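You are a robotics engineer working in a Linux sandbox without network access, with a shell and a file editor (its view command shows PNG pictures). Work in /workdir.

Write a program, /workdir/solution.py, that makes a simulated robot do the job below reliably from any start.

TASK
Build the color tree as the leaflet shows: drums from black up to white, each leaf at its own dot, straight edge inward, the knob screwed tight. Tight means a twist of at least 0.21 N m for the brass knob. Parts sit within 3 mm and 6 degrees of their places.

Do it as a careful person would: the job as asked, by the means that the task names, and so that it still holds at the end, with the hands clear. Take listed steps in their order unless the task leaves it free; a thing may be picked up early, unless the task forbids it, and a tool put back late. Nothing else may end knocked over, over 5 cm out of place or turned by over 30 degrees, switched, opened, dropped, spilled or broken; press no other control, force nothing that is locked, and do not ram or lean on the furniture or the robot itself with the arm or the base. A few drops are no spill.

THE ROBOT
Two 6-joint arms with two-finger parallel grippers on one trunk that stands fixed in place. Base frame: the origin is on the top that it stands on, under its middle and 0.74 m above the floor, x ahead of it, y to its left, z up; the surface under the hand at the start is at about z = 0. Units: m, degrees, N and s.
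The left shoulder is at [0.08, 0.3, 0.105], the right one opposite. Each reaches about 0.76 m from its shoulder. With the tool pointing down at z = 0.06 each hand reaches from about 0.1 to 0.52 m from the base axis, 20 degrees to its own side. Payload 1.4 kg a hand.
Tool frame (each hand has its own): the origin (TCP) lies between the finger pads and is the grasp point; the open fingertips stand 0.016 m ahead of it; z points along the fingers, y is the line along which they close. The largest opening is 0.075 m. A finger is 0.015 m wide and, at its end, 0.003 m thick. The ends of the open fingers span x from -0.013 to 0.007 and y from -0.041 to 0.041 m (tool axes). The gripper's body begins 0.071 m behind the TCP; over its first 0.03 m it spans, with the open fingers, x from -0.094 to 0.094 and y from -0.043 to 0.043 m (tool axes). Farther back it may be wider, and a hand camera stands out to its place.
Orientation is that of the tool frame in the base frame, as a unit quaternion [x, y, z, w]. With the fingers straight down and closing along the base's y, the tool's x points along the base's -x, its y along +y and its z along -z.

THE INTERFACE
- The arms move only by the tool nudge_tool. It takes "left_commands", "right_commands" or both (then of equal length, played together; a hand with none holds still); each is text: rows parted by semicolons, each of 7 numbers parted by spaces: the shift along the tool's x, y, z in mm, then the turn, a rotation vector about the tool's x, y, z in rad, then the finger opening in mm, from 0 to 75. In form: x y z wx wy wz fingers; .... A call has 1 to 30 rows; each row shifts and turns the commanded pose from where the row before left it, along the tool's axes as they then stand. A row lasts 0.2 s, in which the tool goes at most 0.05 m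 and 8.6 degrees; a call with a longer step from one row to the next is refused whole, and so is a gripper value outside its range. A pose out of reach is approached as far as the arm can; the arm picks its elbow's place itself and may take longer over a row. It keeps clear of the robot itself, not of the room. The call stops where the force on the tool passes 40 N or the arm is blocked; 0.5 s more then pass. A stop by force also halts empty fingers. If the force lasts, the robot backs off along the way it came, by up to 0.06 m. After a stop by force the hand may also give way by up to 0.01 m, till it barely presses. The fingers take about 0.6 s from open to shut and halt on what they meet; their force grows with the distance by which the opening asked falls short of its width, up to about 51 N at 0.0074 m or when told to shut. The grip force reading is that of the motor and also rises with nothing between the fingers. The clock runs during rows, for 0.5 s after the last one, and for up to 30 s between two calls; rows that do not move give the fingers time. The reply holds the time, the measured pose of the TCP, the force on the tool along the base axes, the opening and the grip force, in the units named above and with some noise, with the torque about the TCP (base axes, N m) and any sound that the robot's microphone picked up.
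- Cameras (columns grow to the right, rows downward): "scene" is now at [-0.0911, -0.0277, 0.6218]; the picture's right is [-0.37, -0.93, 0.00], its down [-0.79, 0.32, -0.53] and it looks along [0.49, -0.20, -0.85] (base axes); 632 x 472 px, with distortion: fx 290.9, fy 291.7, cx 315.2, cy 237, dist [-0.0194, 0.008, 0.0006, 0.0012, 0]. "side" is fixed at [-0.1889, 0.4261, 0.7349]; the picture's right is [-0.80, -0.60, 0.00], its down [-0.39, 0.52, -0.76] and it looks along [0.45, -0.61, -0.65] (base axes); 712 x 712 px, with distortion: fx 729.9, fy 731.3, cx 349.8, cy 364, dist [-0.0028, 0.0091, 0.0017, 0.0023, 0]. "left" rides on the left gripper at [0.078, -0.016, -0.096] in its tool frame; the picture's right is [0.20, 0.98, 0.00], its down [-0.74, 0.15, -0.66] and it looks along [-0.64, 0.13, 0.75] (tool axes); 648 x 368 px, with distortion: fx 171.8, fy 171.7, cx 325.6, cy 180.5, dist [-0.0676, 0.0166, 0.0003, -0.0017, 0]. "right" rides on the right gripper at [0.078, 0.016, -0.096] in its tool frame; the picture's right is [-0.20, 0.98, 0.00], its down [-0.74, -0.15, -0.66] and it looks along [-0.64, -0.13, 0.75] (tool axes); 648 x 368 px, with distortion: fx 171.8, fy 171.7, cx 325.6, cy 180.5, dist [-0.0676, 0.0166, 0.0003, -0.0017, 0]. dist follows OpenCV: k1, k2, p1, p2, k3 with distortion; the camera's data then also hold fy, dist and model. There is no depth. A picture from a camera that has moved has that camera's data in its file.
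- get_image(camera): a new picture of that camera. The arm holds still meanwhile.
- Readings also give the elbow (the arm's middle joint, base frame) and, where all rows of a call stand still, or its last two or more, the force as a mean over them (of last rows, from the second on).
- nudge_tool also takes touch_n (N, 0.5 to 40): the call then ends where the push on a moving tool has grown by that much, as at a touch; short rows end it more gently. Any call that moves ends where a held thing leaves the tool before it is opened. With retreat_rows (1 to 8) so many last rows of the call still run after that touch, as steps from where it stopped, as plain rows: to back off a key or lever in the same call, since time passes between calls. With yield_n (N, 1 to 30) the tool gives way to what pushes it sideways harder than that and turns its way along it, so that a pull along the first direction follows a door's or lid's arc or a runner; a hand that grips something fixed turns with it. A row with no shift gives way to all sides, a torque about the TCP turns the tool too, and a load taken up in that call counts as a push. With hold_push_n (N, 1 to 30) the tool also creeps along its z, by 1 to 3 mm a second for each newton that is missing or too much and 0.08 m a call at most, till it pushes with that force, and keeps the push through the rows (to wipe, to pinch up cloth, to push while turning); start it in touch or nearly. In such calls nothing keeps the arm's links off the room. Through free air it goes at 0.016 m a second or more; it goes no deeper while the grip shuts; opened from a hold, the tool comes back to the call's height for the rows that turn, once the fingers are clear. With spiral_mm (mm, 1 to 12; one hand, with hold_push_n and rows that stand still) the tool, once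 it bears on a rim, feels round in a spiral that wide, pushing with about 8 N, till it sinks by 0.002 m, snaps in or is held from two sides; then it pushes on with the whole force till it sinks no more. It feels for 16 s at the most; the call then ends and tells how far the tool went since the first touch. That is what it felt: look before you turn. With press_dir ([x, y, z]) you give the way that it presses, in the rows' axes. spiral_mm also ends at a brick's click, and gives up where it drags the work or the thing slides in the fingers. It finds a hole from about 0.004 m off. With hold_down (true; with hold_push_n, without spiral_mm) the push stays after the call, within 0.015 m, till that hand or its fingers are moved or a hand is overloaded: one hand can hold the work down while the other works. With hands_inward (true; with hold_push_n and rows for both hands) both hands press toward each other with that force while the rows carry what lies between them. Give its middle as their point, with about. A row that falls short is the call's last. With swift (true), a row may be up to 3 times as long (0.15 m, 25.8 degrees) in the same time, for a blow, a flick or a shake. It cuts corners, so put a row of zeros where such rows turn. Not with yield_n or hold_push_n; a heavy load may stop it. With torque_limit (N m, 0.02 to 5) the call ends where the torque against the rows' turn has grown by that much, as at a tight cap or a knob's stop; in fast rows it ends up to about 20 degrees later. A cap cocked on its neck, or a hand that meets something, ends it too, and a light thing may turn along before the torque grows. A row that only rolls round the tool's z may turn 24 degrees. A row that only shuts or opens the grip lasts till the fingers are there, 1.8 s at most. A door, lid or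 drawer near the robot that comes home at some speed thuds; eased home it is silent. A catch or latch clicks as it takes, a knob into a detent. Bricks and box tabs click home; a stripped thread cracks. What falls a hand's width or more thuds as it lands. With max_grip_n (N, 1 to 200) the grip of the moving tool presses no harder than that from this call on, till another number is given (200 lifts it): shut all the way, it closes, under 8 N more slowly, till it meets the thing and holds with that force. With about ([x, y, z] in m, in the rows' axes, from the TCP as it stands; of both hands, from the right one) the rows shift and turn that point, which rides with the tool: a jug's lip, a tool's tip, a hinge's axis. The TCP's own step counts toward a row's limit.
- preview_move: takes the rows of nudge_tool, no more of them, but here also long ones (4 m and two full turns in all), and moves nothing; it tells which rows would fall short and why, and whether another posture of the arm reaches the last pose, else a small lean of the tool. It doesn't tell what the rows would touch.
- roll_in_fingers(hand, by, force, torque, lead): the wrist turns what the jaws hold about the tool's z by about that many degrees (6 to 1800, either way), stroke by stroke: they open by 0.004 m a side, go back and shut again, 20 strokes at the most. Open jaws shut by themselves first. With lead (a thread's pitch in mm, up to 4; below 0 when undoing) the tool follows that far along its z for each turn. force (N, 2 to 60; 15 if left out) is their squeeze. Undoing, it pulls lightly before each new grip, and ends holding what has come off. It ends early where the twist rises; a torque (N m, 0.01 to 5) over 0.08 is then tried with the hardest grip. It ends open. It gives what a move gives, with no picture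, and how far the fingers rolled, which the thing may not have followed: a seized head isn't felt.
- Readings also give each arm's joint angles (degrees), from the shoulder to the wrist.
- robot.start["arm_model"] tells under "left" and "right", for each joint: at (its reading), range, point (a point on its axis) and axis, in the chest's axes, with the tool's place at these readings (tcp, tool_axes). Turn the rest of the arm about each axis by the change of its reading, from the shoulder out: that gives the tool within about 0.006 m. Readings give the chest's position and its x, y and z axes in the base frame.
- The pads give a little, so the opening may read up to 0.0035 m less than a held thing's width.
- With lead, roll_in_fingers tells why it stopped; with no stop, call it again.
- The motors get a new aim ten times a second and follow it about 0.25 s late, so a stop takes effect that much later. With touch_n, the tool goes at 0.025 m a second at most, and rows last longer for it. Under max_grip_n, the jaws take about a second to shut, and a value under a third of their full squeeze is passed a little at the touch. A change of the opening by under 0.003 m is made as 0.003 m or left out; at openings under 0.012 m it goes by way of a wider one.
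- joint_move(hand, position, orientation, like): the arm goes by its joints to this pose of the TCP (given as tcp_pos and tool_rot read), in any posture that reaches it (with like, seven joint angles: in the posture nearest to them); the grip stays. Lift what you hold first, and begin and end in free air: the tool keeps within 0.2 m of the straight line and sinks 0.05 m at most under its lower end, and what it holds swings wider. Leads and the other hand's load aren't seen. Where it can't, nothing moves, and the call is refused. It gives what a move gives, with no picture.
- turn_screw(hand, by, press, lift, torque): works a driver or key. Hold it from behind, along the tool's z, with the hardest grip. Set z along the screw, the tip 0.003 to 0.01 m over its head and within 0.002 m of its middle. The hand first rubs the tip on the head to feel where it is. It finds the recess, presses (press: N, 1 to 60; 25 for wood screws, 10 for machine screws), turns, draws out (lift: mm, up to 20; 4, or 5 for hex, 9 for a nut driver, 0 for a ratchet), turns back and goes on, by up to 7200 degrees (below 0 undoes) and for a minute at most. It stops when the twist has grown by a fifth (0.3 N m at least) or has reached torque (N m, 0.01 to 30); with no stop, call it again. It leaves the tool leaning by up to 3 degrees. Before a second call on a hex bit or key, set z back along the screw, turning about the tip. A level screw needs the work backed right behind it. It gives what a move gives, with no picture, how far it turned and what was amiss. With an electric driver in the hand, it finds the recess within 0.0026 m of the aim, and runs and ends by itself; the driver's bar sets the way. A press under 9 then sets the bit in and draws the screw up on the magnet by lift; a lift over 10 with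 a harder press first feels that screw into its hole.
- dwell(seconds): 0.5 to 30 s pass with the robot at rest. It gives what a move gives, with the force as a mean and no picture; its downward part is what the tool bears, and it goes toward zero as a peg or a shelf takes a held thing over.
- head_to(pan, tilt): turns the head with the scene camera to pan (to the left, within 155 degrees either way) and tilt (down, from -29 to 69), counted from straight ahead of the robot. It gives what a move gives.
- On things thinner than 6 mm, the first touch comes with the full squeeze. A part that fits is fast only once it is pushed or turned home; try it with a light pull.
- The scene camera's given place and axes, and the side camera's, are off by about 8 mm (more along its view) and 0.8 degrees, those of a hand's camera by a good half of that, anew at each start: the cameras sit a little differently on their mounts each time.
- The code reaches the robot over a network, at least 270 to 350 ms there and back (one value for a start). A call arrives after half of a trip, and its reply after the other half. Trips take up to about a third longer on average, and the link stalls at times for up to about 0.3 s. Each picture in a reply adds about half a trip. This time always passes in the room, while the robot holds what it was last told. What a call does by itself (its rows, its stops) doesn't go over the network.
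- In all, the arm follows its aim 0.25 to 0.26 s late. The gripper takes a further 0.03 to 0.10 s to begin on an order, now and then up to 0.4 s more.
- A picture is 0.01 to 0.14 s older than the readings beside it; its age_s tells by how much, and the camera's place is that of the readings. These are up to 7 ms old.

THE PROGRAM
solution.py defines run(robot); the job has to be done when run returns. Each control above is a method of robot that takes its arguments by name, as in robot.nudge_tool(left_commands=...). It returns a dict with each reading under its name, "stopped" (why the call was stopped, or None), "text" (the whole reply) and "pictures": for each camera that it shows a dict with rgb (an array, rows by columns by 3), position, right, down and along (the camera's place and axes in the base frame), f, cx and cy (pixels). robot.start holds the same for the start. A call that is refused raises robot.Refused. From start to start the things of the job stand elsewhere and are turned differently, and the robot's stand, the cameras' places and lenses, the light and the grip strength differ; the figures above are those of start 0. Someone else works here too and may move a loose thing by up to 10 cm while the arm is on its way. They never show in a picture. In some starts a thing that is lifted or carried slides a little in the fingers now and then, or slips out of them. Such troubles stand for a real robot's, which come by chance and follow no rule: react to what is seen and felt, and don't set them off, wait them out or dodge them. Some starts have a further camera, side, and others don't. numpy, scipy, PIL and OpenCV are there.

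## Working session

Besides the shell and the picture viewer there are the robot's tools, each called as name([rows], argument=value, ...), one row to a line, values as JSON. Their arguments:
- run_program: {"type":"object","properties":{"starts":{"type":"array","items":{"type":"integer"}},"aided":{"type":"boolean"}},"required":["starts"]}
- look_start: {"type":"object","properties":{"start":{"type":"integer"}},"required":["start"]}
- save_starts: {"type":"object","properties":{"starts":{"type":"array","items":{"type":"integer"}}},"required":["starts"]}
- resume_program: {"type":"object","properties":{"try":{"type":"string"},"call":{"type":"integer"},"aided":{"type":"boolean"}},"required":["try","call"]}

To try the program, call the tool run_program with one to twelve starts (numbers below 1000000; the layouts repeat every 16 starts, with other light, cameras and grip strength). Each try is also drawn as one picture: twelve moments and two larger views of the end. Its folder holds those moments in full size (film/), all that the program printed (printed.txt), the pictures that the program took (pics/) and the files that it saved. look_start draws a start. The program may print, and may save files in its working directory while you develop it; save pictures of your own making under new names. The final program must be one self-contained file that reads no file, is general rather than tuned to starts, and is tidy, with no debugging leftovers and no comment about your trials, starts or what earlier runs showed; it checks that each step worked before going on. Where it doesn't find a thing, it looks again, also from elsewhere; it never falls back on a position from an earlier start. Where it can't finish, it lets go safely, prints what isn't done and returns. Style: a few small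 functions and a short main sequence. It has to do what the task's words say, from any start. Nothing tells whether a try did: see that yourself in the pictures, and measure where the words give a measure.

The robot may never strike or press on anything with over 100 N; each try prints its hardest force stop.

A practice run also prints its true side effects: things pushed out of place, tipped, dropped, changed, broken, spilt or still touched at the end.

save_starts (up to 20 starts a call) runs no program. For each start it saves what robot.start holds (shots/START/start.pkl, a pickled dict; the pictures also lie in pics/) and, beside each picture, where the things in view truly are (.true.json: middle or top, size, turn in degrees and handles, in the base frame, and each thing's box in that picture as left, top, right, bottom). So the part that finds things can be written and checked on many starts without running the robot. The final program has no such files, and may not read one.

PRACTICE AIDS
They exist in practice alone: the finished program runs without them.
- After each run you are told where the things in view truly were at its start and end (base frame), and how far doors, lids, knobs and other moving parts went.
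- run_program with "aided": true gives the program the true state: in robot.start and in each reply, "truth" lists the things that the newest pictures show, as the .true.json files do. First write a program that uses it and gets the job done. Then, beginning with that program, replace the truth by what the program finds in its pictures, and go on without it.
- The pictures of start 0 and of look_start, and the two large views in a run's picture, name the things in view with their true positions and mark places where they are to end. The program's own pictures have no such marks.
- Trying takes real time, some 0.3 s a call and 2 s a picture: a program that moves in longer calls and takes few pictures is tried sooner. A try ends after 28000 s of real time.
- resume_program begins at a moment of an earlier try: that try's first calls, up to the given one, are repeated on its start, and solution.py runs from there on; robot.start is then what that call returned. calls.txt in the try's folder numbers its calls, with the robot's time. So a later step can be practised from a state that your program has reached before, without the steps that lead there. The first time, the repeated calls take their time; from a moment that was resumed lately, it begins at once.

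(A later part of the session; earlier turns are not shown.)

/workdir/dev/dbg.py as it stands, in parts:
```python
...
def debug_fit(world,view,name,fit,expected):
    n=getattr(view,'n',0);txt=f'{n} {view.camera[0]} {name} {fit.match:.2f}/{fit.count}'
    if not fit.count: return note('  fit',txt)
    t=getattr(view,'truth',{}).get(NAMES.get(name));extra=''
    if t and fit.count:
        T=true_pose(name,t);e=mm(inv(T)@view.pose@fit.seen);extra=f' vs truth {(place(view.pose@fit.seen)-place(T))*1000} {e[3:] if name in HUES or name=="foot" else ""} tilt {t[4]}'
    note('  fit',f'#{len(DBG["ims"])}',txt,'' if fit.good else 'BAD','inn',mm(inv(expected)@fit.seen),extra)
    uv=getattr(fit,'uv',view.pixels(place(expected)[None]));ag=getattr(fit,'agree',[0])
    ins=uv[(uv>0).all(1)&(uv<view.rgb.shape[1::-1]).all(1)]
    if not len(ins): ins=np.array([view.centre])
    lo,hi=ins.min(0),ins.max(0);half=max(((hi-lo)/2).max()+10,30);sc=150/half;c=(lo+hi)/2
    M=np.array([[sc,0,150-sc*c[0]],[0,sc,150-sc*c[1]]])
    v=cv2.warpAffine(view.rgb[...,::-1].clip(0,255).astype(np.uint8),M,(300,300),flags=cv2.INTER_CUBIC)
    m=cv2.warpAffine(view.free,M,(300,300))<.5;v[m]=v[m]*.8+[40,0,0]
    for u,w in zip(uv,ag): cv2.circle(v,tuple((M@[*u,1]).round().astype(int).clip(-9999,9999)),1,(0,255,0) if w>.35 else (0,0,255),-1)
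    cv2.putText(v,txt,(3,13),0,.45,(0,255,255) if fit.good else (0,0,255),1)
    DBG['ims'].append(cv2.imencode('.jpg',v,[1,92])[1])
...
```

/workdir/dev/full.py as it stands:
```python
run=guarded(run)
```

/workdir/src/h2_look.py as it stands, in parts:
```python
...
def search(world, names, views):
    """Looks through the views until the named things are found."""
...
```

View /workdir/v/a.png

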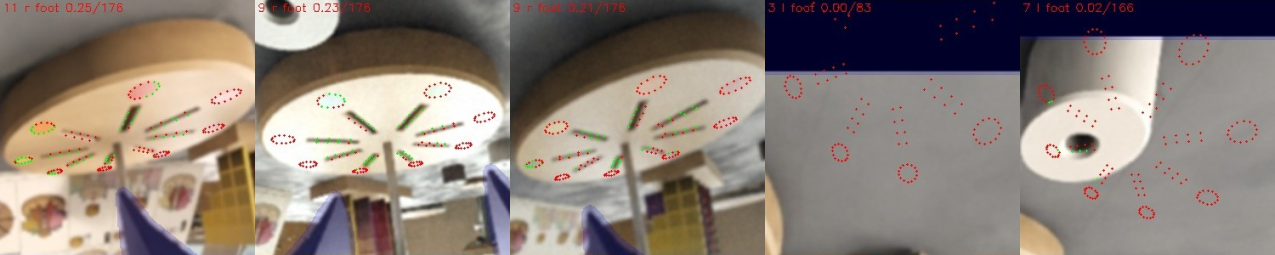

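```bash
cd /workdir; f(){ sed 's/  */ /g;s/\[ /[/g;s/vs truth/T/' | cut -c1-125; }; grep -B52 "missed its slot" runs/019_start8/log.txt | grep "blue\|foot\|corner\|left at" | tail -24 | f; grep -B5 -m1 "no clear way" runs/019_start15/log.txt | f; python3 - <<'E'
import glob,re,numpy as np
rows=[]
for f in sorted(glob.glob('/workdir/runs/01[89]*/log.txt')):
    for l in open(f):
        m=re.search(r'\] (over|corner|upright|down|eased) (\w+) \[(.*)\]',l)
        if m: rows.append((m[1],f.split('/')[3],m[2],[float(x) for x in m[3].split()]))
np.set_printoptions(precision=1,suppress=True)
for k in ('over','corner','upright','down','eased'):
    a=np.array([r[3] for r in rows if r[0]==k]);print(k,len(a),'med',np.median(a,0),'min',a.min(0),'max',a.max(0))
E
```

```text
[486s c191] fit #112 67 r blue 0.40/67 inn [1. -1.1 0.4 -0. 0.1 0.1] T [2.9 13.6 -0.4] [-0. -2.7 0.9] tilt 4
[498s c193] left at [182. -8. 127.] err [-0.1 1.1 -2.9] 0.7 F [-0.8 0.7 -0.5] M [0.0, 0.02, -0.01] w 0.003 51.600
[498s c194] fit #113 68 l blue 0.40/47 inn [1. 0.3 -0.5 -0. 0.4 -0.1] T [3.8 2.3 8.9] [-0.6 6.8 0.6] tilt 6
[498s c195] fit #114 69 l foot 0.50/95 inn [0.2 0.1 1.1 -0.2 0.3 0.1] T [1.9 3.3 0.6] [-0.2 0.3 0.9] tilt 0
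[498s c195] expect foot 0.465
[498s c195] fit #117 69 l blue 0.39/47 inn [0.3 0.2 0.2 0. 0.1 -0. ] T [3.6 2.3 8. ] [-0.7 6.9 0.5] tilt 6
[503s c196] left at [197. -29. 114.] err [-0.9 0.8 -1.6] 0.4 F [-0.6 -0.3 0.5] M [0.04, 0.0, 0.01] w 0.003 51.400
[503s c197] fit #118 70 l foot 0.46/89 inn [0.6 0.4 0. -0.1 0.2 0.1] T [2.6 3.6 -0.4] [-0.1 0.2 1. ] tilt 0
[503s c197] expect foot 0.443
[503s c197] fit #120 70 l blue 0.33/47 inn [0.2 0.2 0.2 -0. 0. 0. ] T [3.8 2.6 7.1] [-0.1 6.8 0.9] tilt 6
[507s c198] left at [206. -40. 108.] err [0.5 0.1 -0.1] 0.2 F [0. -0.8 0. ] M [0.07, 0.0, 0.01] w 0.003 52.300
[507s c199] fit #121 71 l foot 0.44/88 inn [-0. -0.1 0.2 -0.1 0.1 0.1] T [2.2 3.3 -0.3] [-0.1 0.2 1. ] tilt 0
[507s c199] expect foot 0.406
[507s c199] fit #123 71 l blue 0.31/47 inn [0.1 0.2 0.1 -0.1 0. -0. ] T [2.8 2.5 7.8] [-0.3 7.1 0.1] tilt 6
[510s c200] left at [204. -40. 108.] err [-1.3 -0.5 -0.1] 0.2 F [0.2 1.6 -1.5] M [-0.03, -0.01, 0.02] w 0.003 52.800
[510s c200] over blue [-1.5 1.3 19.9 -0. 6.9 -0.1]
[514s c201] left at [206. -40. 100.] err [1.9 -4.3 6.9] 1.7 F [-1. 0.1 0.2] M [0.01, -0.02, 0.0] w 0.003 52.000
[514s c201] corner blue [-1.7 0.2 11.3 0.2 6.9 -0.3]
[518s c202] left at [208. -44. 105.] err [5.6 -12.8 21.8] 5.1 F [-0.5 0.5 4. ] M [-0.13, -0.13, -0.01] w 0.003 52.200
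[518s c202] upright blue [1.4 0.5 15.2 0.1 0.2 -0.3]
[522s c203] left at [208. -45. 103.] err [4.8 -12.9 32.4] 5.9 F [-5.1 6.2 8.9] M [-0.09, -0.11, 0.08] w 0.003 52.000
[522s c203] down blue [-0.4 0.7 13.5 -0.1 1.2 -0.3]
[526s c205] left at [199. -30. 123.] err [0.6 -0.3 0.6] 0.3 F [0. 0. -0.9] M [0.05, -0.01, -0.02] w 0.003 52.500
[526s c205] TROUBLE the blue leaf missed its slot
[559s c211] left at [226. 28. 134.] err [-0.5 -0.3 0.1] 0.1 F [0.3 0.7 0.7] M [-0.01, -0.01, -0.03] w 0.003 52.700
[561s c212] right at [218. 17. 188.] err [-0.7 -2.2 -1. ] 0.7 F [0. -0.2 -0.7] M [-0.01, 0.0, -0.02] w 0.028 0.000
[562s c213] right at [216. -4. 226.] err [-0.3 2.5 -6. ] 0.8 F [0.2 -0.3 -2. ] M [0.04, -0.02, -0.04] w 0.028 0.000
[562s c214] fit #111 74 r blue 0.46/66 inn [0.2 -0.8 0.6 0.3 -0.1 -0.1] T [-8.9 -13.4 6.6] [0.3 9.8 -1.6] tilt 9
[567s c215] right at [228. -360. 382.] err [-1.4 1.2 0.9] 0.7 F [-0.2 -0.6 0.3] M [0.01, 0.0, 0.06] w 0.028 0.000
[567s c215] TROUBLE no clear way for the left arm
over 59 med [-1.8  0.1 19.9  0.   6.9  0. ] min [-3.  -2.8 16.  -0.4  6.6 -0.5] max [-0.2  2.5 22.1  0.5  7.3  0.3]
corner 59 med [ 0.6  0.2  8.4  0.   6.3 -0.1] min [-1.8 -1.1  5.1 -0.4  5.8 -0.4] max [ 2.2  1.4 11.8  0.4  6.9  0.3]
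upright 59 med [ 2.9  0.5  7.1  0.  -0.8 -0.1] min [-0.3 -1.2  0.9 -0.4 -1.5 -0.4] max [ 6.8  1.9 15.2  0.5  0.2  0.7]
down 59 med [ 1.7  0.2 -0.8  0.1 -0.3 -0.1] min [-1.5 -1.2 -2.5 -0.3 -0.9 -0.4] max [ 5.9  2.5 13.5  0.6  1.2  0.5]
eased 58 med [ 0.7  0.1  0.6  0.1 -0.1  0. ] min [-2.2 -1.7 -1.3 -0.4 -0.6 -0.4] max [4.3 1.6 3.  0.3 0.4 0.4]
```

```bash
cd /workdir; wc -l src/* dev/*.py | head -60; cat mk.sh
```

```text
   129 src/a_geom.py
    89 src/b_arm.py
   183 src/c_view.py
   172 src/d_kit.py
    57 src/e_belief.py
   123 src/f_world.py
   211 src/g_motion.py
   136 src/h1_find.py
    97 src/h2_look.py
   223 src/i_rounds.py
   250 src/j_leaves.py
    60 src/z_main.py
    38 dev/base.py
    21 dev/cam.py
    89 dev/dbg.py
    20 dev/e1.py
    27 dev/e2.py
    28 dev/e3.py
    25 dev/e4.py
    39 dev/e5.py
     4 dev/ed.py
    19 dev/fit.py
     1 dev/full.py
    37 dev/k.py
    12 dev/kin.py
     3 dev/layouts.py
    59 dev/lib.py
    16 dev/m.py
     7 dev/mk_truth.py
     7 dev/sv.py
    48 dev/t1.py
    25 dev/t10.py
    12 dev/t11.py
    14 dev/t12.py
    20 dev/t13.py
    14 dev/t14.py
    15 dev/t15.py
    10 dev/t16.py
    13 dev/t17.py
    14 dev/t18.py
     7 dev/t19.py
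    26 dev/t2.py
    19 dev/t20.py
    13 dev/t21.py
    15 dev/t22.py
    10 dev/t23.py
    12 dev/t24.py
    24 dev/t25.py
     3 dev/t26.py
    12 dev/t27.py
    22 dev/t28.py
    22 dev/t29.py
    20 dev/t3.py
     9 dev/t30.py
     9 dev/t31.py
    14 dev/t32.py
    41 dev/t4.py
    29 dev/t5.py
    29 dev/t6.py
    51 dev/t7.py
#!/bin/bash
# ./mk.sh dev/xxx.py : debug build with an experiment main (dev/full.py = whole job)
cat src/[a-z]*_*.py dev/layouts.py dev/dbg.py "$@" > solution.py; python3 -m py_compile solution.py
```

```bash
cd /workdir; cat src/a_geom* src/b_arm* | head -420
```

```text
"""Builds the colour tree: drums, leaves, top disc and brass knob."""
import itertools

import cv2
import numpy as np
from scipy.optimize import linear_sum_assignment
from scipy.spatial.transform import Rotation

# ---------------------------------------------------------------- geometry

X, Y, Z = np.eye(3)
SLABS = np.array([X, Y, Z, (X + Y) / 2 ** .5, (X - Y) / 2 ** .5])


def pose(place=(0, 0, 0), turn=np.eye(3)):
    out = np.zeros(np.broadcast_shapes(np.shape(place)[:-1], turn.shape[:-2]) + (4, 4))
    out[..., :3, :3], out[..., :3, 3], out[..., 3, 3] = turn, place, 1
    return out


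def turn(axis, degrees):
    angle = np.radians(degrees)[..., None, None]
    cross = np.array([[0, -axis[2], axis[1]], [axis[2], 0, -axis[0]], [-axis[1], axis[0], 0]])
    return np.eye(3) + np.sin(angle) * cross + (1 - np.cos(angle)) * (cross @ cross)


def flat(x, y, yaw=0.0, z=0.0):
    return pose(np.stack(np.broadcast_arrays(x, y, z), -1), turn(Z, yaw))


def motion(v):
    """The pose for a shift v[:3] and a rotation vector v[3:]."""
    return pose(v[..., :3], Rotation.from_rotvec(v[..., 3:]).as_matrix())


def vector(t):
    return np.concatenate([t[..., :3, 3], Rotation.from_matrix(t[..., :3, :3]).as_rotvec()], -1)


def inv(t):
    return np.linalg.inv(t)


def apply(t, points):
    shift = t[..., :3, 3] if np.ndim(points) == 1 else t[..., None, :3, 3]
    return np.asarray(points) @ np.swapaxes(t[..., :3, :3], -1, -2) + shift


def place(t):
    return t[..., :3, 3]


def bearing(v):
    return np.degrees(np.arctan2(v[..., 1], v[..., 0]))


def yaw(t):
    return bearing(t[..., :3, 0])


def tilt(t):
    return np.degrees(np.arccos(np.clip(t[..., 2, 2], -1, 1)))


def wrap(degrees):
    return (degrees + 180) % 360 - 180


def length(v):
    return np.linalg.norm(v, axis=-1)


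def unit(v):
    return v / (length(v)[..., None] + 1e-12)


def grid(*ranges):
    """All combinations of the ranges' values, one array for each range."""
    return [values.ravel() for values in np.meshgrid(*ranges, indexing="ij")]


def raised(t, height):
    return pose(np.multiply.outer(height, Z)) @ t


def backed(t, way):
    return t @ pose(-way * Z)


def spread(mm, degrees):
    """A pose covariance from standard deviations along and about the three axes."""
    return np.diag(np.r_[np.ones(3) * mm / 1000, np.radians(np.ones(3) * degrees)] ** 2) + 1e-14 * np.eye(6)


def block(low, high, frame=np.eye(4)):
    """A solid: the inverse of its middle's pose, and its half widths along the slab directions."""
    low, high = np.array(low, float), np.array(high, float)
    return inv(frame @ pose((low + high) / 2)), np.abs(SLABS) @ np.abs(high - low) / 2


def post(radius, low, high, frame=np.eye(4)):
    return inv(frame @ pose(Z * (low + high) / 2)), np.where(SLABS[:, 2], (high - low) / 2, radius)


def distance(points, solids):
    """How far each point lies outside the nearest solid."""
    nearest = np.full(points.shape[:-1], 1.0)
    for back, half in solids:
        outside = np.abs(apply(back, points) @ SLABS.T) - half
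        level, upright = outside[..., [0, 1, 3, 4]].max(-1), outside[..., 2]
        gap = np.where((level > 0) & (upright > 0), np.hypot(level, upright), np.maximum(level, upright))
        nearest = np.minimum(nearest, gap)
    return nearest


def shadowed(eye, points, solids, centres=np.zeros((0, 3)), radii=0):
    """Which points are hidden from the eye by one of the solids or balls."""
    rays = points - eye
    share = np.clip(rays @ (centres - eye).T / (rays ** 2).sum(1)[:, None], 0, 1)
    hidden = (length(eye + share[..., None] * rays[:, None] - centres) < radii).any(1)
    for back, half in solids:
        start = apply(back, points) @ SLABS.T
        ray = apply(back, eye) @ SLABS.T - start + 1e-12
        a, b = (-half - start) / ray, (half - start) / ray
        enter, leave = np.minimum(a, b).max(1), np.maximum(a, b).min(1)
        hidden |= (enter < 1) & (leave > np.maximum(enter, .01))
    return hidden


# ---------------------------------------------------------------- the arms' kinematics and bodies

SIDE = {"left": 1, "right": -1}
OTHER = {"left": "right", "right": "left"}
LIMITS = np.array([[-148, 173], [-88, 118], [2, 175], [-88, 88], [8, 172], [-118, 118]], float)
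UPPER_ARM, FOREARM, WRIST, TCP = .264, np.array([.245, .06]), .0739, np.array([.044, 0, .1664])
LINK_BALLS = {0: [(0, 0, -60, 56), (5, 0, 0, 56)],
              1: [(0, 0, 55, 38), (0, 0, 110, 38), (0, 0, 160, 48), (0, 0, 210, 56)],
              2: [(0, 0, 0, 60), (-45, 0, 40, 56)] + [(-60, 0, z, 38) for z in (100, 150, 200)],
              3: [(0, 0, 0, 46), (0, 0, 40, 46)],
              4: [(0, 0, 0, 46), (0, 0, 40, 40)]}
HAND_BALLS = [(x, y, -88, 29) for x in (-18, -66) for y in (-22, 22)] + [(25, 0, -112, 20), (55, 0, -110, 18)]
FINGER_BALLS = [(3, 2, 12, 4), (-5, 2, 12, 4), (1, 3, 1, 6), (-13, 2, 1, 6), (-2, 6, -16, 10), (-22, 4, -16, 10),
                (-9, 11, -42, 18), (-42, 8, -46, 17)]
NO_BALLS = np.zeros((0, 4))
HEAD_POLE = [post(.055, 0, .11), post(.03, 0, .7, pose(.08 * Z, turn(Y, -14)))]


def arm_base(side):
    return np.array([.06, .3 * SIDE[side], .105])


def tool(spot, heading, lean):
    """A tool pose with level jaws whose fingers lean from straight down toward the heading."""
    return pose(spot, turn(Z, heading) @ turn(Y, 180 - lean))


def links(side, q):
    """The frames of the six joints, each after its turn, and of the tool."""
    s, q = SIDE[side], np.moveaxis(q, -1, 0)
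    steps = [pose(arm_base(side), turn(Z, -s * q[0])), pose(.02 * X, turn(Y, q[1])),
             pose(UPPER_ARM * Z, turn(Y, q[2])), pose((-FOREARM[1], 0, FOREARM[0]), turn(Y, q[3])),
             pose(WRIST * Z, turn(X, s * (90 - q[4]))), pose(turn=turn(Z, -s * q[5])), pose(TCP)]
    frames = [steps[0]]
    for step in steps[1:]:
        frames.append(frames[-1] @ step)
    return frames


def joints(side, t):
    """The joint angles for tool poses; out of reach, the elbow's angle falls below its range."""
    s, x, z = SIDE[side], t[..., :3, 0], t[..., :3, 2]
    wrist = apply(t, -TCP) - arm_base(side)
    out = unit(wrist * [1, 1, 0])
    pitch = np.arctan2((z * out).sum(-1), z[..., 2]) % (2 * np.pi)
    ahead = (wrist * out).sum(-1) - .02 - WRIST * np.sin(pitch)
    above = wrist[..., 2] - WRIST * np.cos(pitch)
    fore = length(FOREARM)
    cosine = (ahead ** 2 + above ** 2 - UPPER_ARM ** 2 - fore ** 2) / (2 * UPPER_ARM * fore)
    bend = np.arccos(np.clip(cosine, -1, 1))
    shoulder = np.arctan2(ahead, above) - np.arctan2(fore * np.sin(bend), UPPER_ARM + fore * np.cos(bend))
    elbow = bend + np.arctan2(FOREARM[1], FOREARM[0])
    hinge = out * np.cos(pitch)[..., None] - Z * np.sin(pitch)[..., None]
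    roll = np.arctan2((x * np.cross(z, hinge)).sum(-1), (x * hinge).sum(-1))
    swing = np.arcsin(np.clip((z * np.cross(Z, out)).sum(-1), -1, 1))
    return np.degrees(np.stack([-s * np.radians(bearing(out)), shoulder, np.where(cosine < .97, elbow, .97 - cosine),
                                pitch - shoulder - elbow, np.pi / 2 + s * swing, -s * roll], -1))


def slack(q):
    """Degrees left to the nearest joint limit."""
    return np.minimum(q - LIMITS[:, 0], LIMITS[:, 1] - q).min(-1)


def torques(side, frames, spot, force):
    """The torque (N m) of a force at a spot on each joint, in the sense of its angle."""
    axes = (-SIDE[side] * Z, Y, Y, Y, -SIDE[side] * X, -SIDE[side] * Z)
    return np.stack([(np.cross(spot - place(frame), force) * (frame[..., :3, :3] @ axis)).sum(-1)
                     for frame, axis in zip(frames, axes)], -1)


def weight_torques(side, q):
    frames = links(side, q)
    spots = [place(frame) for frame in frames]
    masses = [(1, .8, (spots[1] + spots[2]) / 2), (2, 1, (spots[2] + spots[3]) / 2), (3, .4, spots[4]),
              (5, .9, apply(frames[5], .05 * Z))]
    return sum(torques(side, frames, spot, -9.8 * mass * Z) * (np.arange(6) <= link) for link, mass, spot in masses)


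def body(side, q, opening, load=NO_BALLS):
    """The arm as balls (x, y, z, radius); load holds further balls in the tool frame."""
    fingers = [(x, sign * (y + opening / 2), z, r) for x, y, z, r in FINGER_BALLS for sign in (1, -1)]
    hand = np.array(HAND_BALLS + [(78, -16 * SIDE[side], -96, 19)] + fingers) / 1000
    groups = {link: np.array(balls) / 1000 for link, balls in LINK_BALLS.items()} | {6: np.vstack([hand, load])}
    frames = links(side, q)
    centres = np.concatenate([apply(frames[link], balls[:, :3]) for link, balls in groups.items()], -2)
    return centres, np.concatenate([balls[:, 3] for balls in groups.values()])
```

```bash
cd /workdir; cat src/c_view* src/d_kit* | head -420
```

```text
# ---------------------------------------------------------------- fitting outlines to pictures

def tone(rgb):
    """Brightness and two colour axes on a log scale, so that steps hardly depend on the light."""
    return np.log(np.asarray(rgb, np.float32) + 20) @ np.float32([[.33, 1, .5], [.33, -1, .5], [.33, 0, -1]])


def chroma(rgb):
    return (tone(rgb) * [0, 1, 1]).round(2)


def edge(points, along, outward, step=(0, 0, 0), weight=1.0):
    """Outline samples: place, tangent, outward direction, expected step in tone inward, weight."""
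    out = np.zeros((len(points), 13))
    out[:, :3], out[:, 3:6], out[:, 6:9] = points, unit(np.array(along, float)), unit(np.array(outward, float))
    out[:, 9:12], out[:, 12] = unit(np.array(step, float)), weight
    return out


def line(a, b, outward, count, **more):
    share = (np.arange(count)[:, None] + .5) / count
    return edge(a + share * np.subtract(b, a), np.subtract(b, a), outward, **more)


def ring(centre, radius, count, **more):
    angle = (np.arange(count) + .5) * 2 * np.pi / count
    outward = np.stack([np.cos(angle), np.sin(angle), 0 * angle], 1)
    return edge(centre + radius * outward, np.cross(Z, outward), outward, **more)


class Fit:
    """A thing's pose in the camera frame, what the picture alone tells of it, and how well it matched."""

    def __init__(self, seen, information=None, pull=None, match=0, count=0, score=0):
        self.seen, self.information, self.pull = seen, information, pull
        self.match, self.count, self.score = match, count, score


class View:
    def __init__(self, picture):
        self.rgb = cv2.GaussianBlur(picture["rgb"].astype(np.float32), (0, 0), .6)
        self.tone = tone(self.rgb)
        self.focal = np.array([picture["f"], picture.get("fy", picture["f"])])
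        self.centre = np.array([picture["cx"], picture["cy"]])
        self.dist = np.array(picture.get("dist", np.zeros(5)), float)
        axes = np.array([picture["right"], picture["down"], picture["along"]], float).T
        self.given = pose(picture["position"], Rotation.from_matrix(axes).as_matrix())
        self.pose = self.given
        self.free = np.zeros(self.rgb.shape[:2], np.float32)
        self.free[2:-2, 2:-2] = 1

    def pixels(self, points):
        """Where points of the camera frame show; those far outside the view land off the picture."""
        xy = points[..., :2] / np.maximum(points[..., 2:], 1e-3)
        x, y = np.moveaxis(np.clip(xy, -4, 4), -1, 0)
        k1, k2, p1, p2, k3 = self.dist
        r = x * x + y * y
        gain = 1 + r * (k1 + r * (k2 + r * k3))
        u = x * gain + 2 * p1 * x * y + p2 * (r + 2 * x * x)
        v = y * gain + p1 * (r + 2 * y * y) + 2 * p2 * x * y
        return np.stack([u, v], -1) * self.focal + self.centre

    def read(self, image, uv):
        count = uv.size // 2
        rows = np.resize(uv.astype(np.float32), (count // 512 + 1, 512, 2))
        values = cv2.remap(image, rows, None, cv2.INTER_LINEAR).reshape(-1, *image.shape[2:])
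        return values[:count].reshape(uv.shape[:-1] + image.shape[2:])

    def colours(self, points):
        """The colours at points of the base frame, and whether each is in sight."""
        uv = self.pixels(apply(inv(self.pose), points))
        return self.read(self.rgb, uv), self.read(self.free, uv) > .99

    def cover(self, points, margin):
        """Leaves out the part of the picture that a convex body covers (points in the camera frame)."""
        hull = cv2.convexHull(self.pixels(points).round().astype(np.int32))
        cv2.fillConvexPoly(self.free, hull, 0)
        cv2.polylines(self.free, [hull], True, 0, 2 * margin + 1)

    def tones(self, poses, points):
        """The tones at a thing's points, for each of many poses of the thing."""
        parts = np.array_split(inv(self.pose) @ poses, len(poses) // 4000 + 1)
        return np.concatenate([self.read(self.tone, self.pixels(apply(seen, points))) for seen in parts])

    def scan(self, outline, poses, gap):
        """How well an outline shows at each of many poses, by the steps in tone across it."""
        inner, outer = (self.tones(poses, outline[:, :3] + way * outline[:, 6:9]) for way in (-gap, gap))
        size, signed = length(inner - outer), ((inner - outer) * outline[:, 9:12]).sum(-1)
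        score = np.where(outline[:, 9:12].any(1), signed, size) / (size + .15)
        return (score * inner.any(-1) * outer.any(-1)).mean(1)

    def lay(self, outline, seen):
        """An outline's pixels, outward normals, and the pixels' change with a small motion of the thing."""
        points = outline[:, :3]
        uv = self.pixels(apply(seen, points))
        slope = np.stack([self.pixels(apply(seen, points + 1e-5 * a)) - uv for a in (X, Y, Z)], 2) / 1e-5
        along = unit(np.einsum("nij,nj->ni", slope, outline[:, 3:6]))
        normal = along[:, ::-1] * [1, -1]
        normal *= np.sign(np.einsum("ni,nij,nj->n", normal, slope, outline[:, 6:9]) + 1e-9)[:, None]
        return uv, normal, np.concatenate([slope, np.cross(points[:, None], slope)], 2)

    def edge_maps(self, outline, uv, normal, reach, blur):
        """For each sample, how much the places around it look like its edge."""
        smooth = cv2.GaussianBlur(self.tone, (0, 0), blur)
        grid = np.stack(np.meshgrid(*[np.arange(-reach, reach + 1)] * 2), -1).reshape(-1, 2)
        at = uv[:, None] + grid
        gx, gy = (self.read(cv2.Sobel(smooth, -1, *d) * (blur + .6) / 3.2, at) for d in ((1, 0), (0, 1)))
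        nx, ny = normal.astype(np.float32).T[:, :, None, None]
        across, along = -(gx * nx + gy * ny), np.linalg.norm(gx * ny - gy * nx, axis=2)
        size = np.linalg.norm(across, axis=2)
        signed = np.einsum("npc,nc->np", across, outline[:, 9:12].astype(np.float32))
        score = np.where(outline[:, 9:12].any(1)[:, None], signed, size) - along
        return np.maximum(score / (size + along + .1), -.2) * (self.read(self.free, at) > .5)

    def search(self, outline, seen, doubt, keep):
        """The likeliest few poses within the doubt, by a random search that narrows."""
        uv, normal, slope = self.lay(outline, seen)
        root = np.linalg.cholesky(doubt)
        moves = (slope @ root).astype(np.float32)
        wide = np.percentile(np.linalg.norm(moves, axis=2), 90)
        reach = int(np.clip(3 * wide, 3, 45))
        maps = self.edge_maps(outline, uv, normal, reach, np.clip(wide / 8, .6, 1.3))
        rows = np.arange(len(outline))[:, None]
        chance = np.random.default_rng(0)
        tries = chance.normal(size=(int(np.clip(150 * wide ** 2, 1000, 12000)), 6)) * 1.2
        for narrow in (2.5, 1.5, 1, .6, 0):
            shift = np.clip(np.rint(moves @ tries.T.astype(np.float32)), -reach, reach).astype(int) + reach
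            score = maps[rows, shift[:, 1] * (2 * reach + 1) + shift[:, 0]].sum(0) - .5 * (tries ** 2).sum(1)
            order = np.argsort(-score)[:400]
            best = []
            while len(order) and len(best) < keep + 8 * narrow:
                best.append(tries[order[0]])
                apart = np.abs(shift[:, :, order] - shift[:, :, order[:1]]).sum(1).mean(0)
                order = order[apart > 1.5]
            jitter = chance.normal(size=(80, len(best), 6)) * chance.uniform(.3, 2, (80, len(best), 1))
            tries = np.vstack([best, (best + jitter * min(narrow / wide, .5)).reshape(-1, 6)])
        return [seen @ motion(root @ b) for b in best]

    def nearest_edges(self, outline, uv, normal, reach):
        """How far along its normal each sample's edge lies, and how clear that edge is."""
        offsets = np.arange(-reach - 1.5, reach + 1.51, .5)
        at = uv[:, None] + normal[:, None] * offsets[:, None]
        profile = self.read(self.rgb, at)
        size = np.linalg.norm(profile[:, :-2] - profile[:, 2:], axis=2)
        tones = tone(profile)
        step = tones[:, :-4] - tones[:, 4:]
        signed = np.einsum("npc,nc->np", step, outline[:, 9:12])
        clear = np.where(outline[:, 9:12].any(1)[:, None], signed, np.linalg.norm(step, axis=2))
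        before, here, after = size[:, :-2], size[:, 1:-1], size[:, 2:]
        clear = np.maximum(clear, 0) * (here > before) * (here >= after) * (self.read(self.free, at)[:, 2:-2] > .5)
        clear = clear ** 2 / (clear ** 2 + .05 ** 2) * (1 + .3 * np.minimum(clear, 1)) / 1.3
        pick = np.arange(len(uv)), (clear * np.exp(-.5 * (offsets[2:-2] / reach) ** 2)).argmax(1)
        finer = .25 * (before - after)[pick] / np.minimum((before - 2 * here + after)[pick], -1e-6)
        return offsets[2:-2][pick[1]] + np.clip(finer, -.3, .3), clear[pick]

    def refine(self, outline, seen, expected, doubt):
        firm = np.linalg.inv(doubt)
        for reach in (3, 2.5, 2, 1.5, 1.5, 1.5):
            uv, normal, slope = self.lay(outline, seen)
            gap, clear = self.nearest_edges(outline, uv, normal, reach)
            rows = np.einsum("ni,nij->nj", normal, slope)
            off, change = vector(inv(expected) @ seen), np.zeros(6)
            for _ in range(3):
                agree = clear / (1 + ((gap - rows @ change) / (.35 * reach)) ** 2) ** 2
                weight = agree * outline[:, 12] / .5 ** 2
                information = rows.T @ (rows * weight[:, None])
                change = np.linalg.solve(information + firm, rows.T @ (weight * gap) - firm @ off)
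            seen = seen @ motion(change)
        count = (self.read(self.free, uv) > .5).sum()
        pull = firm @ (off + change)
        fit = Fit(seen, information, pull, agree.sum() / max(count, 1), count, agree.sum() - .5 * (off + change) @ pull)
        fit.uv, fit.agree = uv, agree  #DBG
        return fit

    def fit(self, outline, where, doubt, keep=4):
        """Fits the outline of a thing that should be near a pose of the base frame."""
        expected = inv(self.pose) @ where
        if len(outline) < 8 or self.colours(apply(where, outline[:, :3]))[1].sum() < 8:
            return Fit(expected)
        fits = [self.refine(outline, seen, expected, doubt) for seen in self.search(outline, expected, doubt, keep)]
        return max(fits, key=lambda fit: fit.score)


# ---------------------------------------------------------------- the shapes of the fingers and the kit

FINGER_BACK = np.array([[6.7, 3.3, 12.5], [6.7, 5, 3.5], [6.7, 7.2, -8.5], [6.7, 13.7, -25.5], [6, 25.2, -50.5]]) / 1000
FINGER_PAD = np.array([[-9.8, .4, 12.5], [-17.8, .4, 3.5], [-25.8, .4, -8.5], [-37.8, .4, -25.5]]) / 1000
FINGER_TIP = np.array([[6.7, .5, 16.5], [6.7, 2.5, 16.5]]) / 1000
FINGER_ROOT = np.array([[6, 27, -70], [6, 0, -70], [-60, 0, -60]]) / 1000
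PALM = np.array([[x, y, z] for x in (.012, -.09) for y in (-.06, .06) for z in (-.056, -.085)])

FOOT_RADIUS, FOOT_TOP, ROD_TOP, ROD_RADIUS = .098, .026, .173, .004
DOT_CIRCLE, DOT_RADIUS = .0806, .0076
CHIP_WIDTH, CHIP_HEIGHT, TAB_HEIGHT, LEAF_HEIGHT, LEAF_HALF = .021, .0234, .015, .132, .002
TAB_INNER, TAB_OUTER = .0015, .0405
LEAF_SEAT = np.array([.024, 0, .012])
WOOD = (200, 165, 115)
HUES = {"yellow": (232, 205, 85), "green": (65, 145, 75), "teal": (60, 155, 150), "blue": (50, 85, 165),
        "purple": (110, 60, 130), "pink": (215, 135, 160), "red": (190, 55, 50), "orange": (220, 135, 65)}
DARKER, LIGHTER = (-1, 0, 0), (1, 0, 0)


def finger(points, opening, sign):
    return (points + Y * opening / 2) * [1, sign, 1]


def finger_outline(opening):
    parts = []
    for sign in (1, -1):
        for points, outward, count in ((FINGER_BACK, sign * Y, 4), (FINGER_PAD, -sign * Y, 4), (FINGER_TIP, X + Z, 2)):
            points = finger(points, opening, sign)
            parts += [line(a, b, outward, count, step=DARKER, weight=.3) for a, b in zip(points, points[1:])]
    return np.vstack(parts)


def seat(hue):
    """Where a leaf stands in the foot's frame: the dots follow each other in the order of HUES."""
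    return flat(0, 0, 45 * list(HUES).index(hue)) @ pose(LEAF_SEAT)


class Foot:
    balls = np.zeros((0, 4))

    def outline(self, eye):
        parts = []
        for index, hue in enumerate(HUES.values()):
            out, side, _ = turn(Z, 45 * index).T
            parts.append(ring(out * DOT_CIRCLE + Z * FOOT_TOP, DOT_RADIUS, 14, step=tone(hue) - tone(WOOD)))
            for sign in (1, -1):
                at = Z * FOOT_TOP + sign * side * .003
                parts.append(line(at + out * .028, at + out * .061, sign * side, 4, step=DARKER, weight=.05))
        return np.vstack(parts)

    def solids(self, frame):
        return [post(FOOT_RADIUS, 0, FOOT_TOP, frame), post(ROD_RADIUS, 0, ROD_TOP, frame)]


class Round:
    """A drum, the disc or the knob; its frame lies in the middle of its underside."""

    def __init__(self, radius, height, bevel, hole, colour):
        self.radius, self.height, self.bevel, self.hole, self.colour = radius, height, bevel, hole, colour
        self.balls = np.array([[0, 0, height / 2, radius]])

    def outline(self, eye):
        step = chroma(self.colour)
        rim = ring(np.zeros(3), self.radius - self.bevel, 32, step=step, weight=.3)
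        out = rim[:, 6:9].copy()
        ray = eye - rim[:, :3] - Z * self.height / 2
        normal = unit(np.sign(ray[:, 2:]) * (out * ray[:, 2:] - Z * (ray * out).sum(1)[:, None]))
        rim[:, :3] += self.bevel * normal + Z * np.where(normal[:, 2:] > 0, self.height - self.bevel, self.bevel)
        rim[:, 6:9] = normal
        parts = [rim]
        if eye[2] > self.height:
            crease = ring(Z * (self.height - .3 * self.bevel), self.radius - .3 * self.bevel, 24, weight=.1)
            parts.append(crease[(crease[:, 6:9] @ eye) > self.radius + .3 * length(eye[:2])])
            if self.hole:
                parts.append(ring(Z * self.height, self.hole, 10, step=DARKER, weight=.3))
        grazing = np.degrees(np.arccos(min(self.radius / length(eye[:2]), 1)))
        for sign in (1, -1):
            out = turn(Z, bearing(eye) + sign * grazing) @ X
            parts.append(line(out * self.radius + Z * self.bevel, out * self.radius + Z * (self.height - self.bevel),
                              out, round(self.height / .004), step=step, weight=.3))
        return np.vstack(parts)

    def solids(self, frame):
        return [post(self.radius, 0, self.height, frame)]


class Leaf:
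    """Its frame lies at the foot of the straight edge: x points to the stepped edge, z up."""

    def __init__(self, hue, rows):
        self.colour, self.widths = HUES[hue], CHIP_WIDTH * np.array(rows)
        self.levels = TAB_HEIGHT + CHIP_HEIGHT * np.arange(len(rows) + 1)
        corners = [(TAB_INNER, 0), (TAB_OUTER, 0), (TAB_OUTER, TAB_HEIGHT)]
        for width, low, high in zip(self.widths, self.levels, self.levels[1:]):
            corners += [(width, low), (width, high)]
        corners += [(0, LEAF_HEIGHT), (0, TAB_HEIGHT), (TAB_INNER, TAB_HEIGHT)]
        self.corners = np.insert(list(dict.fromkeys(corners)), 1, 0, 1)
        self.balls = np.array([(x, 0, z, .007) for width, z in zip([.042, *self.widths], self.levels - .008)
                               for x in np.arange(.006, width, .015)])

    def outline(self, eye):
        near = LEAF_HALF * Y * np.sign(eye[1])
        neck = np.array([[TAB_INNER, 0, TAB_HEIGHT], [TAB_OUTER, 0, TAB_HEIGHT]])
        onto_chips = dict(outward=-Z, step=tone(self.colour) - tone((230, 230, 230)), weight=.3)
        parts = [line(*neck + near, count=4, **onto_chips)]
        for end, out in zip(neck, (-X, X)):
            if (eye - end) @ out > 0:
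                parts.append(line(end - near, end + near, count=2, **onto_chips))
        for before, a, b in zip(np.roll(self.corners, 1, 0), self.corners, np.roll(self.corners, -1, 0)):
            out, last = np.cross(Y, unit(b - a)), np.cross(Y, unit(a - before))
            count, facing = round(length(b - a) / .006), (eye - a) @ out > 0
            style = dict(step=chroma(self.colour) if max(a[2], b[2]) > TAB_HEIGHT else (0, 0, 0), weight=.3)
            face = -near if facing else near
            parts.append(line(a + face, b + face, out + unit(face), count, **style))
            if facing != ((eye - a) @ last > 0) and out @ (a - before) > 0:
                parts.append(line(a - near, a + near, out + last, 2, **style))
        return np.vstack(parts)

    def solids(self, frame):
        return [block((0, -LEAF_HALF, 0), (self.widths.max(), LEAF_HALF, LEAF_HEIGHT), frame)]


class Holder:
    """Its frame lies under its middle, turned as its leaves are."""
    half, height = np.array([.04, .095]), .024
    seats = [pose((-.021, y, .010)) for y in (.069, .023, -.023, -.069)]

    def outline(self, eye):
        parts = []
        for out in (X, Y, -X, -Y):
            side = np.cross(Z, out)
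            middle, reach = out * (np.abs(out[:2]) @ self.half), side * (np.abs(side[:2]) @ self.half)
            for at in [middle + Z * self.height] + [middle] * int((eye - middle) @ out > 0):
                parts.append(line(at - reach, at + reach, out, round(length(reach) / .006), weight=.1))
        return np.vstack(parts)

    def solids(self, frame):
        return [block((*-self.half, 0), (*self.half, self.height), frame)]


class Leaflet:
    """Its frame lies in the middle of its lower edge."""
    half, height, slope = .21, .297, turn(Y, 28)

    def outline(self, eye):
        up, ends = self.slope @ Z * self.height, (-self.half * Y, self.half * Y)
        sides = [line(end, end + up / 2, end, 8, step=LIGHTER, weight=.02) for end in ends]
        return np.vstack(sides + [line(*ends, -X - Z, 24, step=LIGHTER, weight=.02)])

    def solids(self, frame):
        return [block((-.005, -self.half, 0), (.06, self.half, self.height), frame @ pose(turn=self.slope))]


HOLDERS = ["first holder", "second holder"]
LEAF_PLACES = [(holder, place_in_holder) for holder in HOLDERS for place_in_holder in Holder.seats]
DRUMS = ["black", "dark grey", "light grey", "white"]
STACK = DRUMS + ["disc", "knob"]
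LEAF_STEPS = [["blue", "teal", "green"], ["purple", "yellow"], ["pink", "red", "orange"]]
KIT = {"foot": Foot(), "leaflet": Leaflet(), HOLDERS[0]: Holder(), HOLDERS[1]: Holder(),
       "disc": Round(.028, .014, .001, .005, WOOD), "knob": Round(.016, .018, .003, 0, (170, 125, 40)),
       "black": Round(.019, .031, .001, .005, (35, 35, 35)), "dark grey": Round(.019, .028, .001, .005, (90, 90, 90)),
       "light grey": Round(.019, .032, .001, .005, (170, 170, 170)),
       "white": Round(.019, .029, .001, .005, (235, 235, 235))}
KIT |= {hue: Leaf(hue, rows) for hue, rows in {
    "yellow": (2, 2, 3, 4, 4), "green": (2, 3, 4, 3, 2), "teal": (2, 3, 3, 3, 2), "blue": (3, 4, 3, 2, 2),
    "purple": (4, 4, 3, 3, 2), "pink": (2, 2, 3, 4, 3), "red": (3, 4, 4, 3, 2), "orange": (2, 3, 4, 4, 2)}.items()}


def title(name):
    return name + (" drum" if name in DRUMS else " leaf" if name in HUES else "")
```

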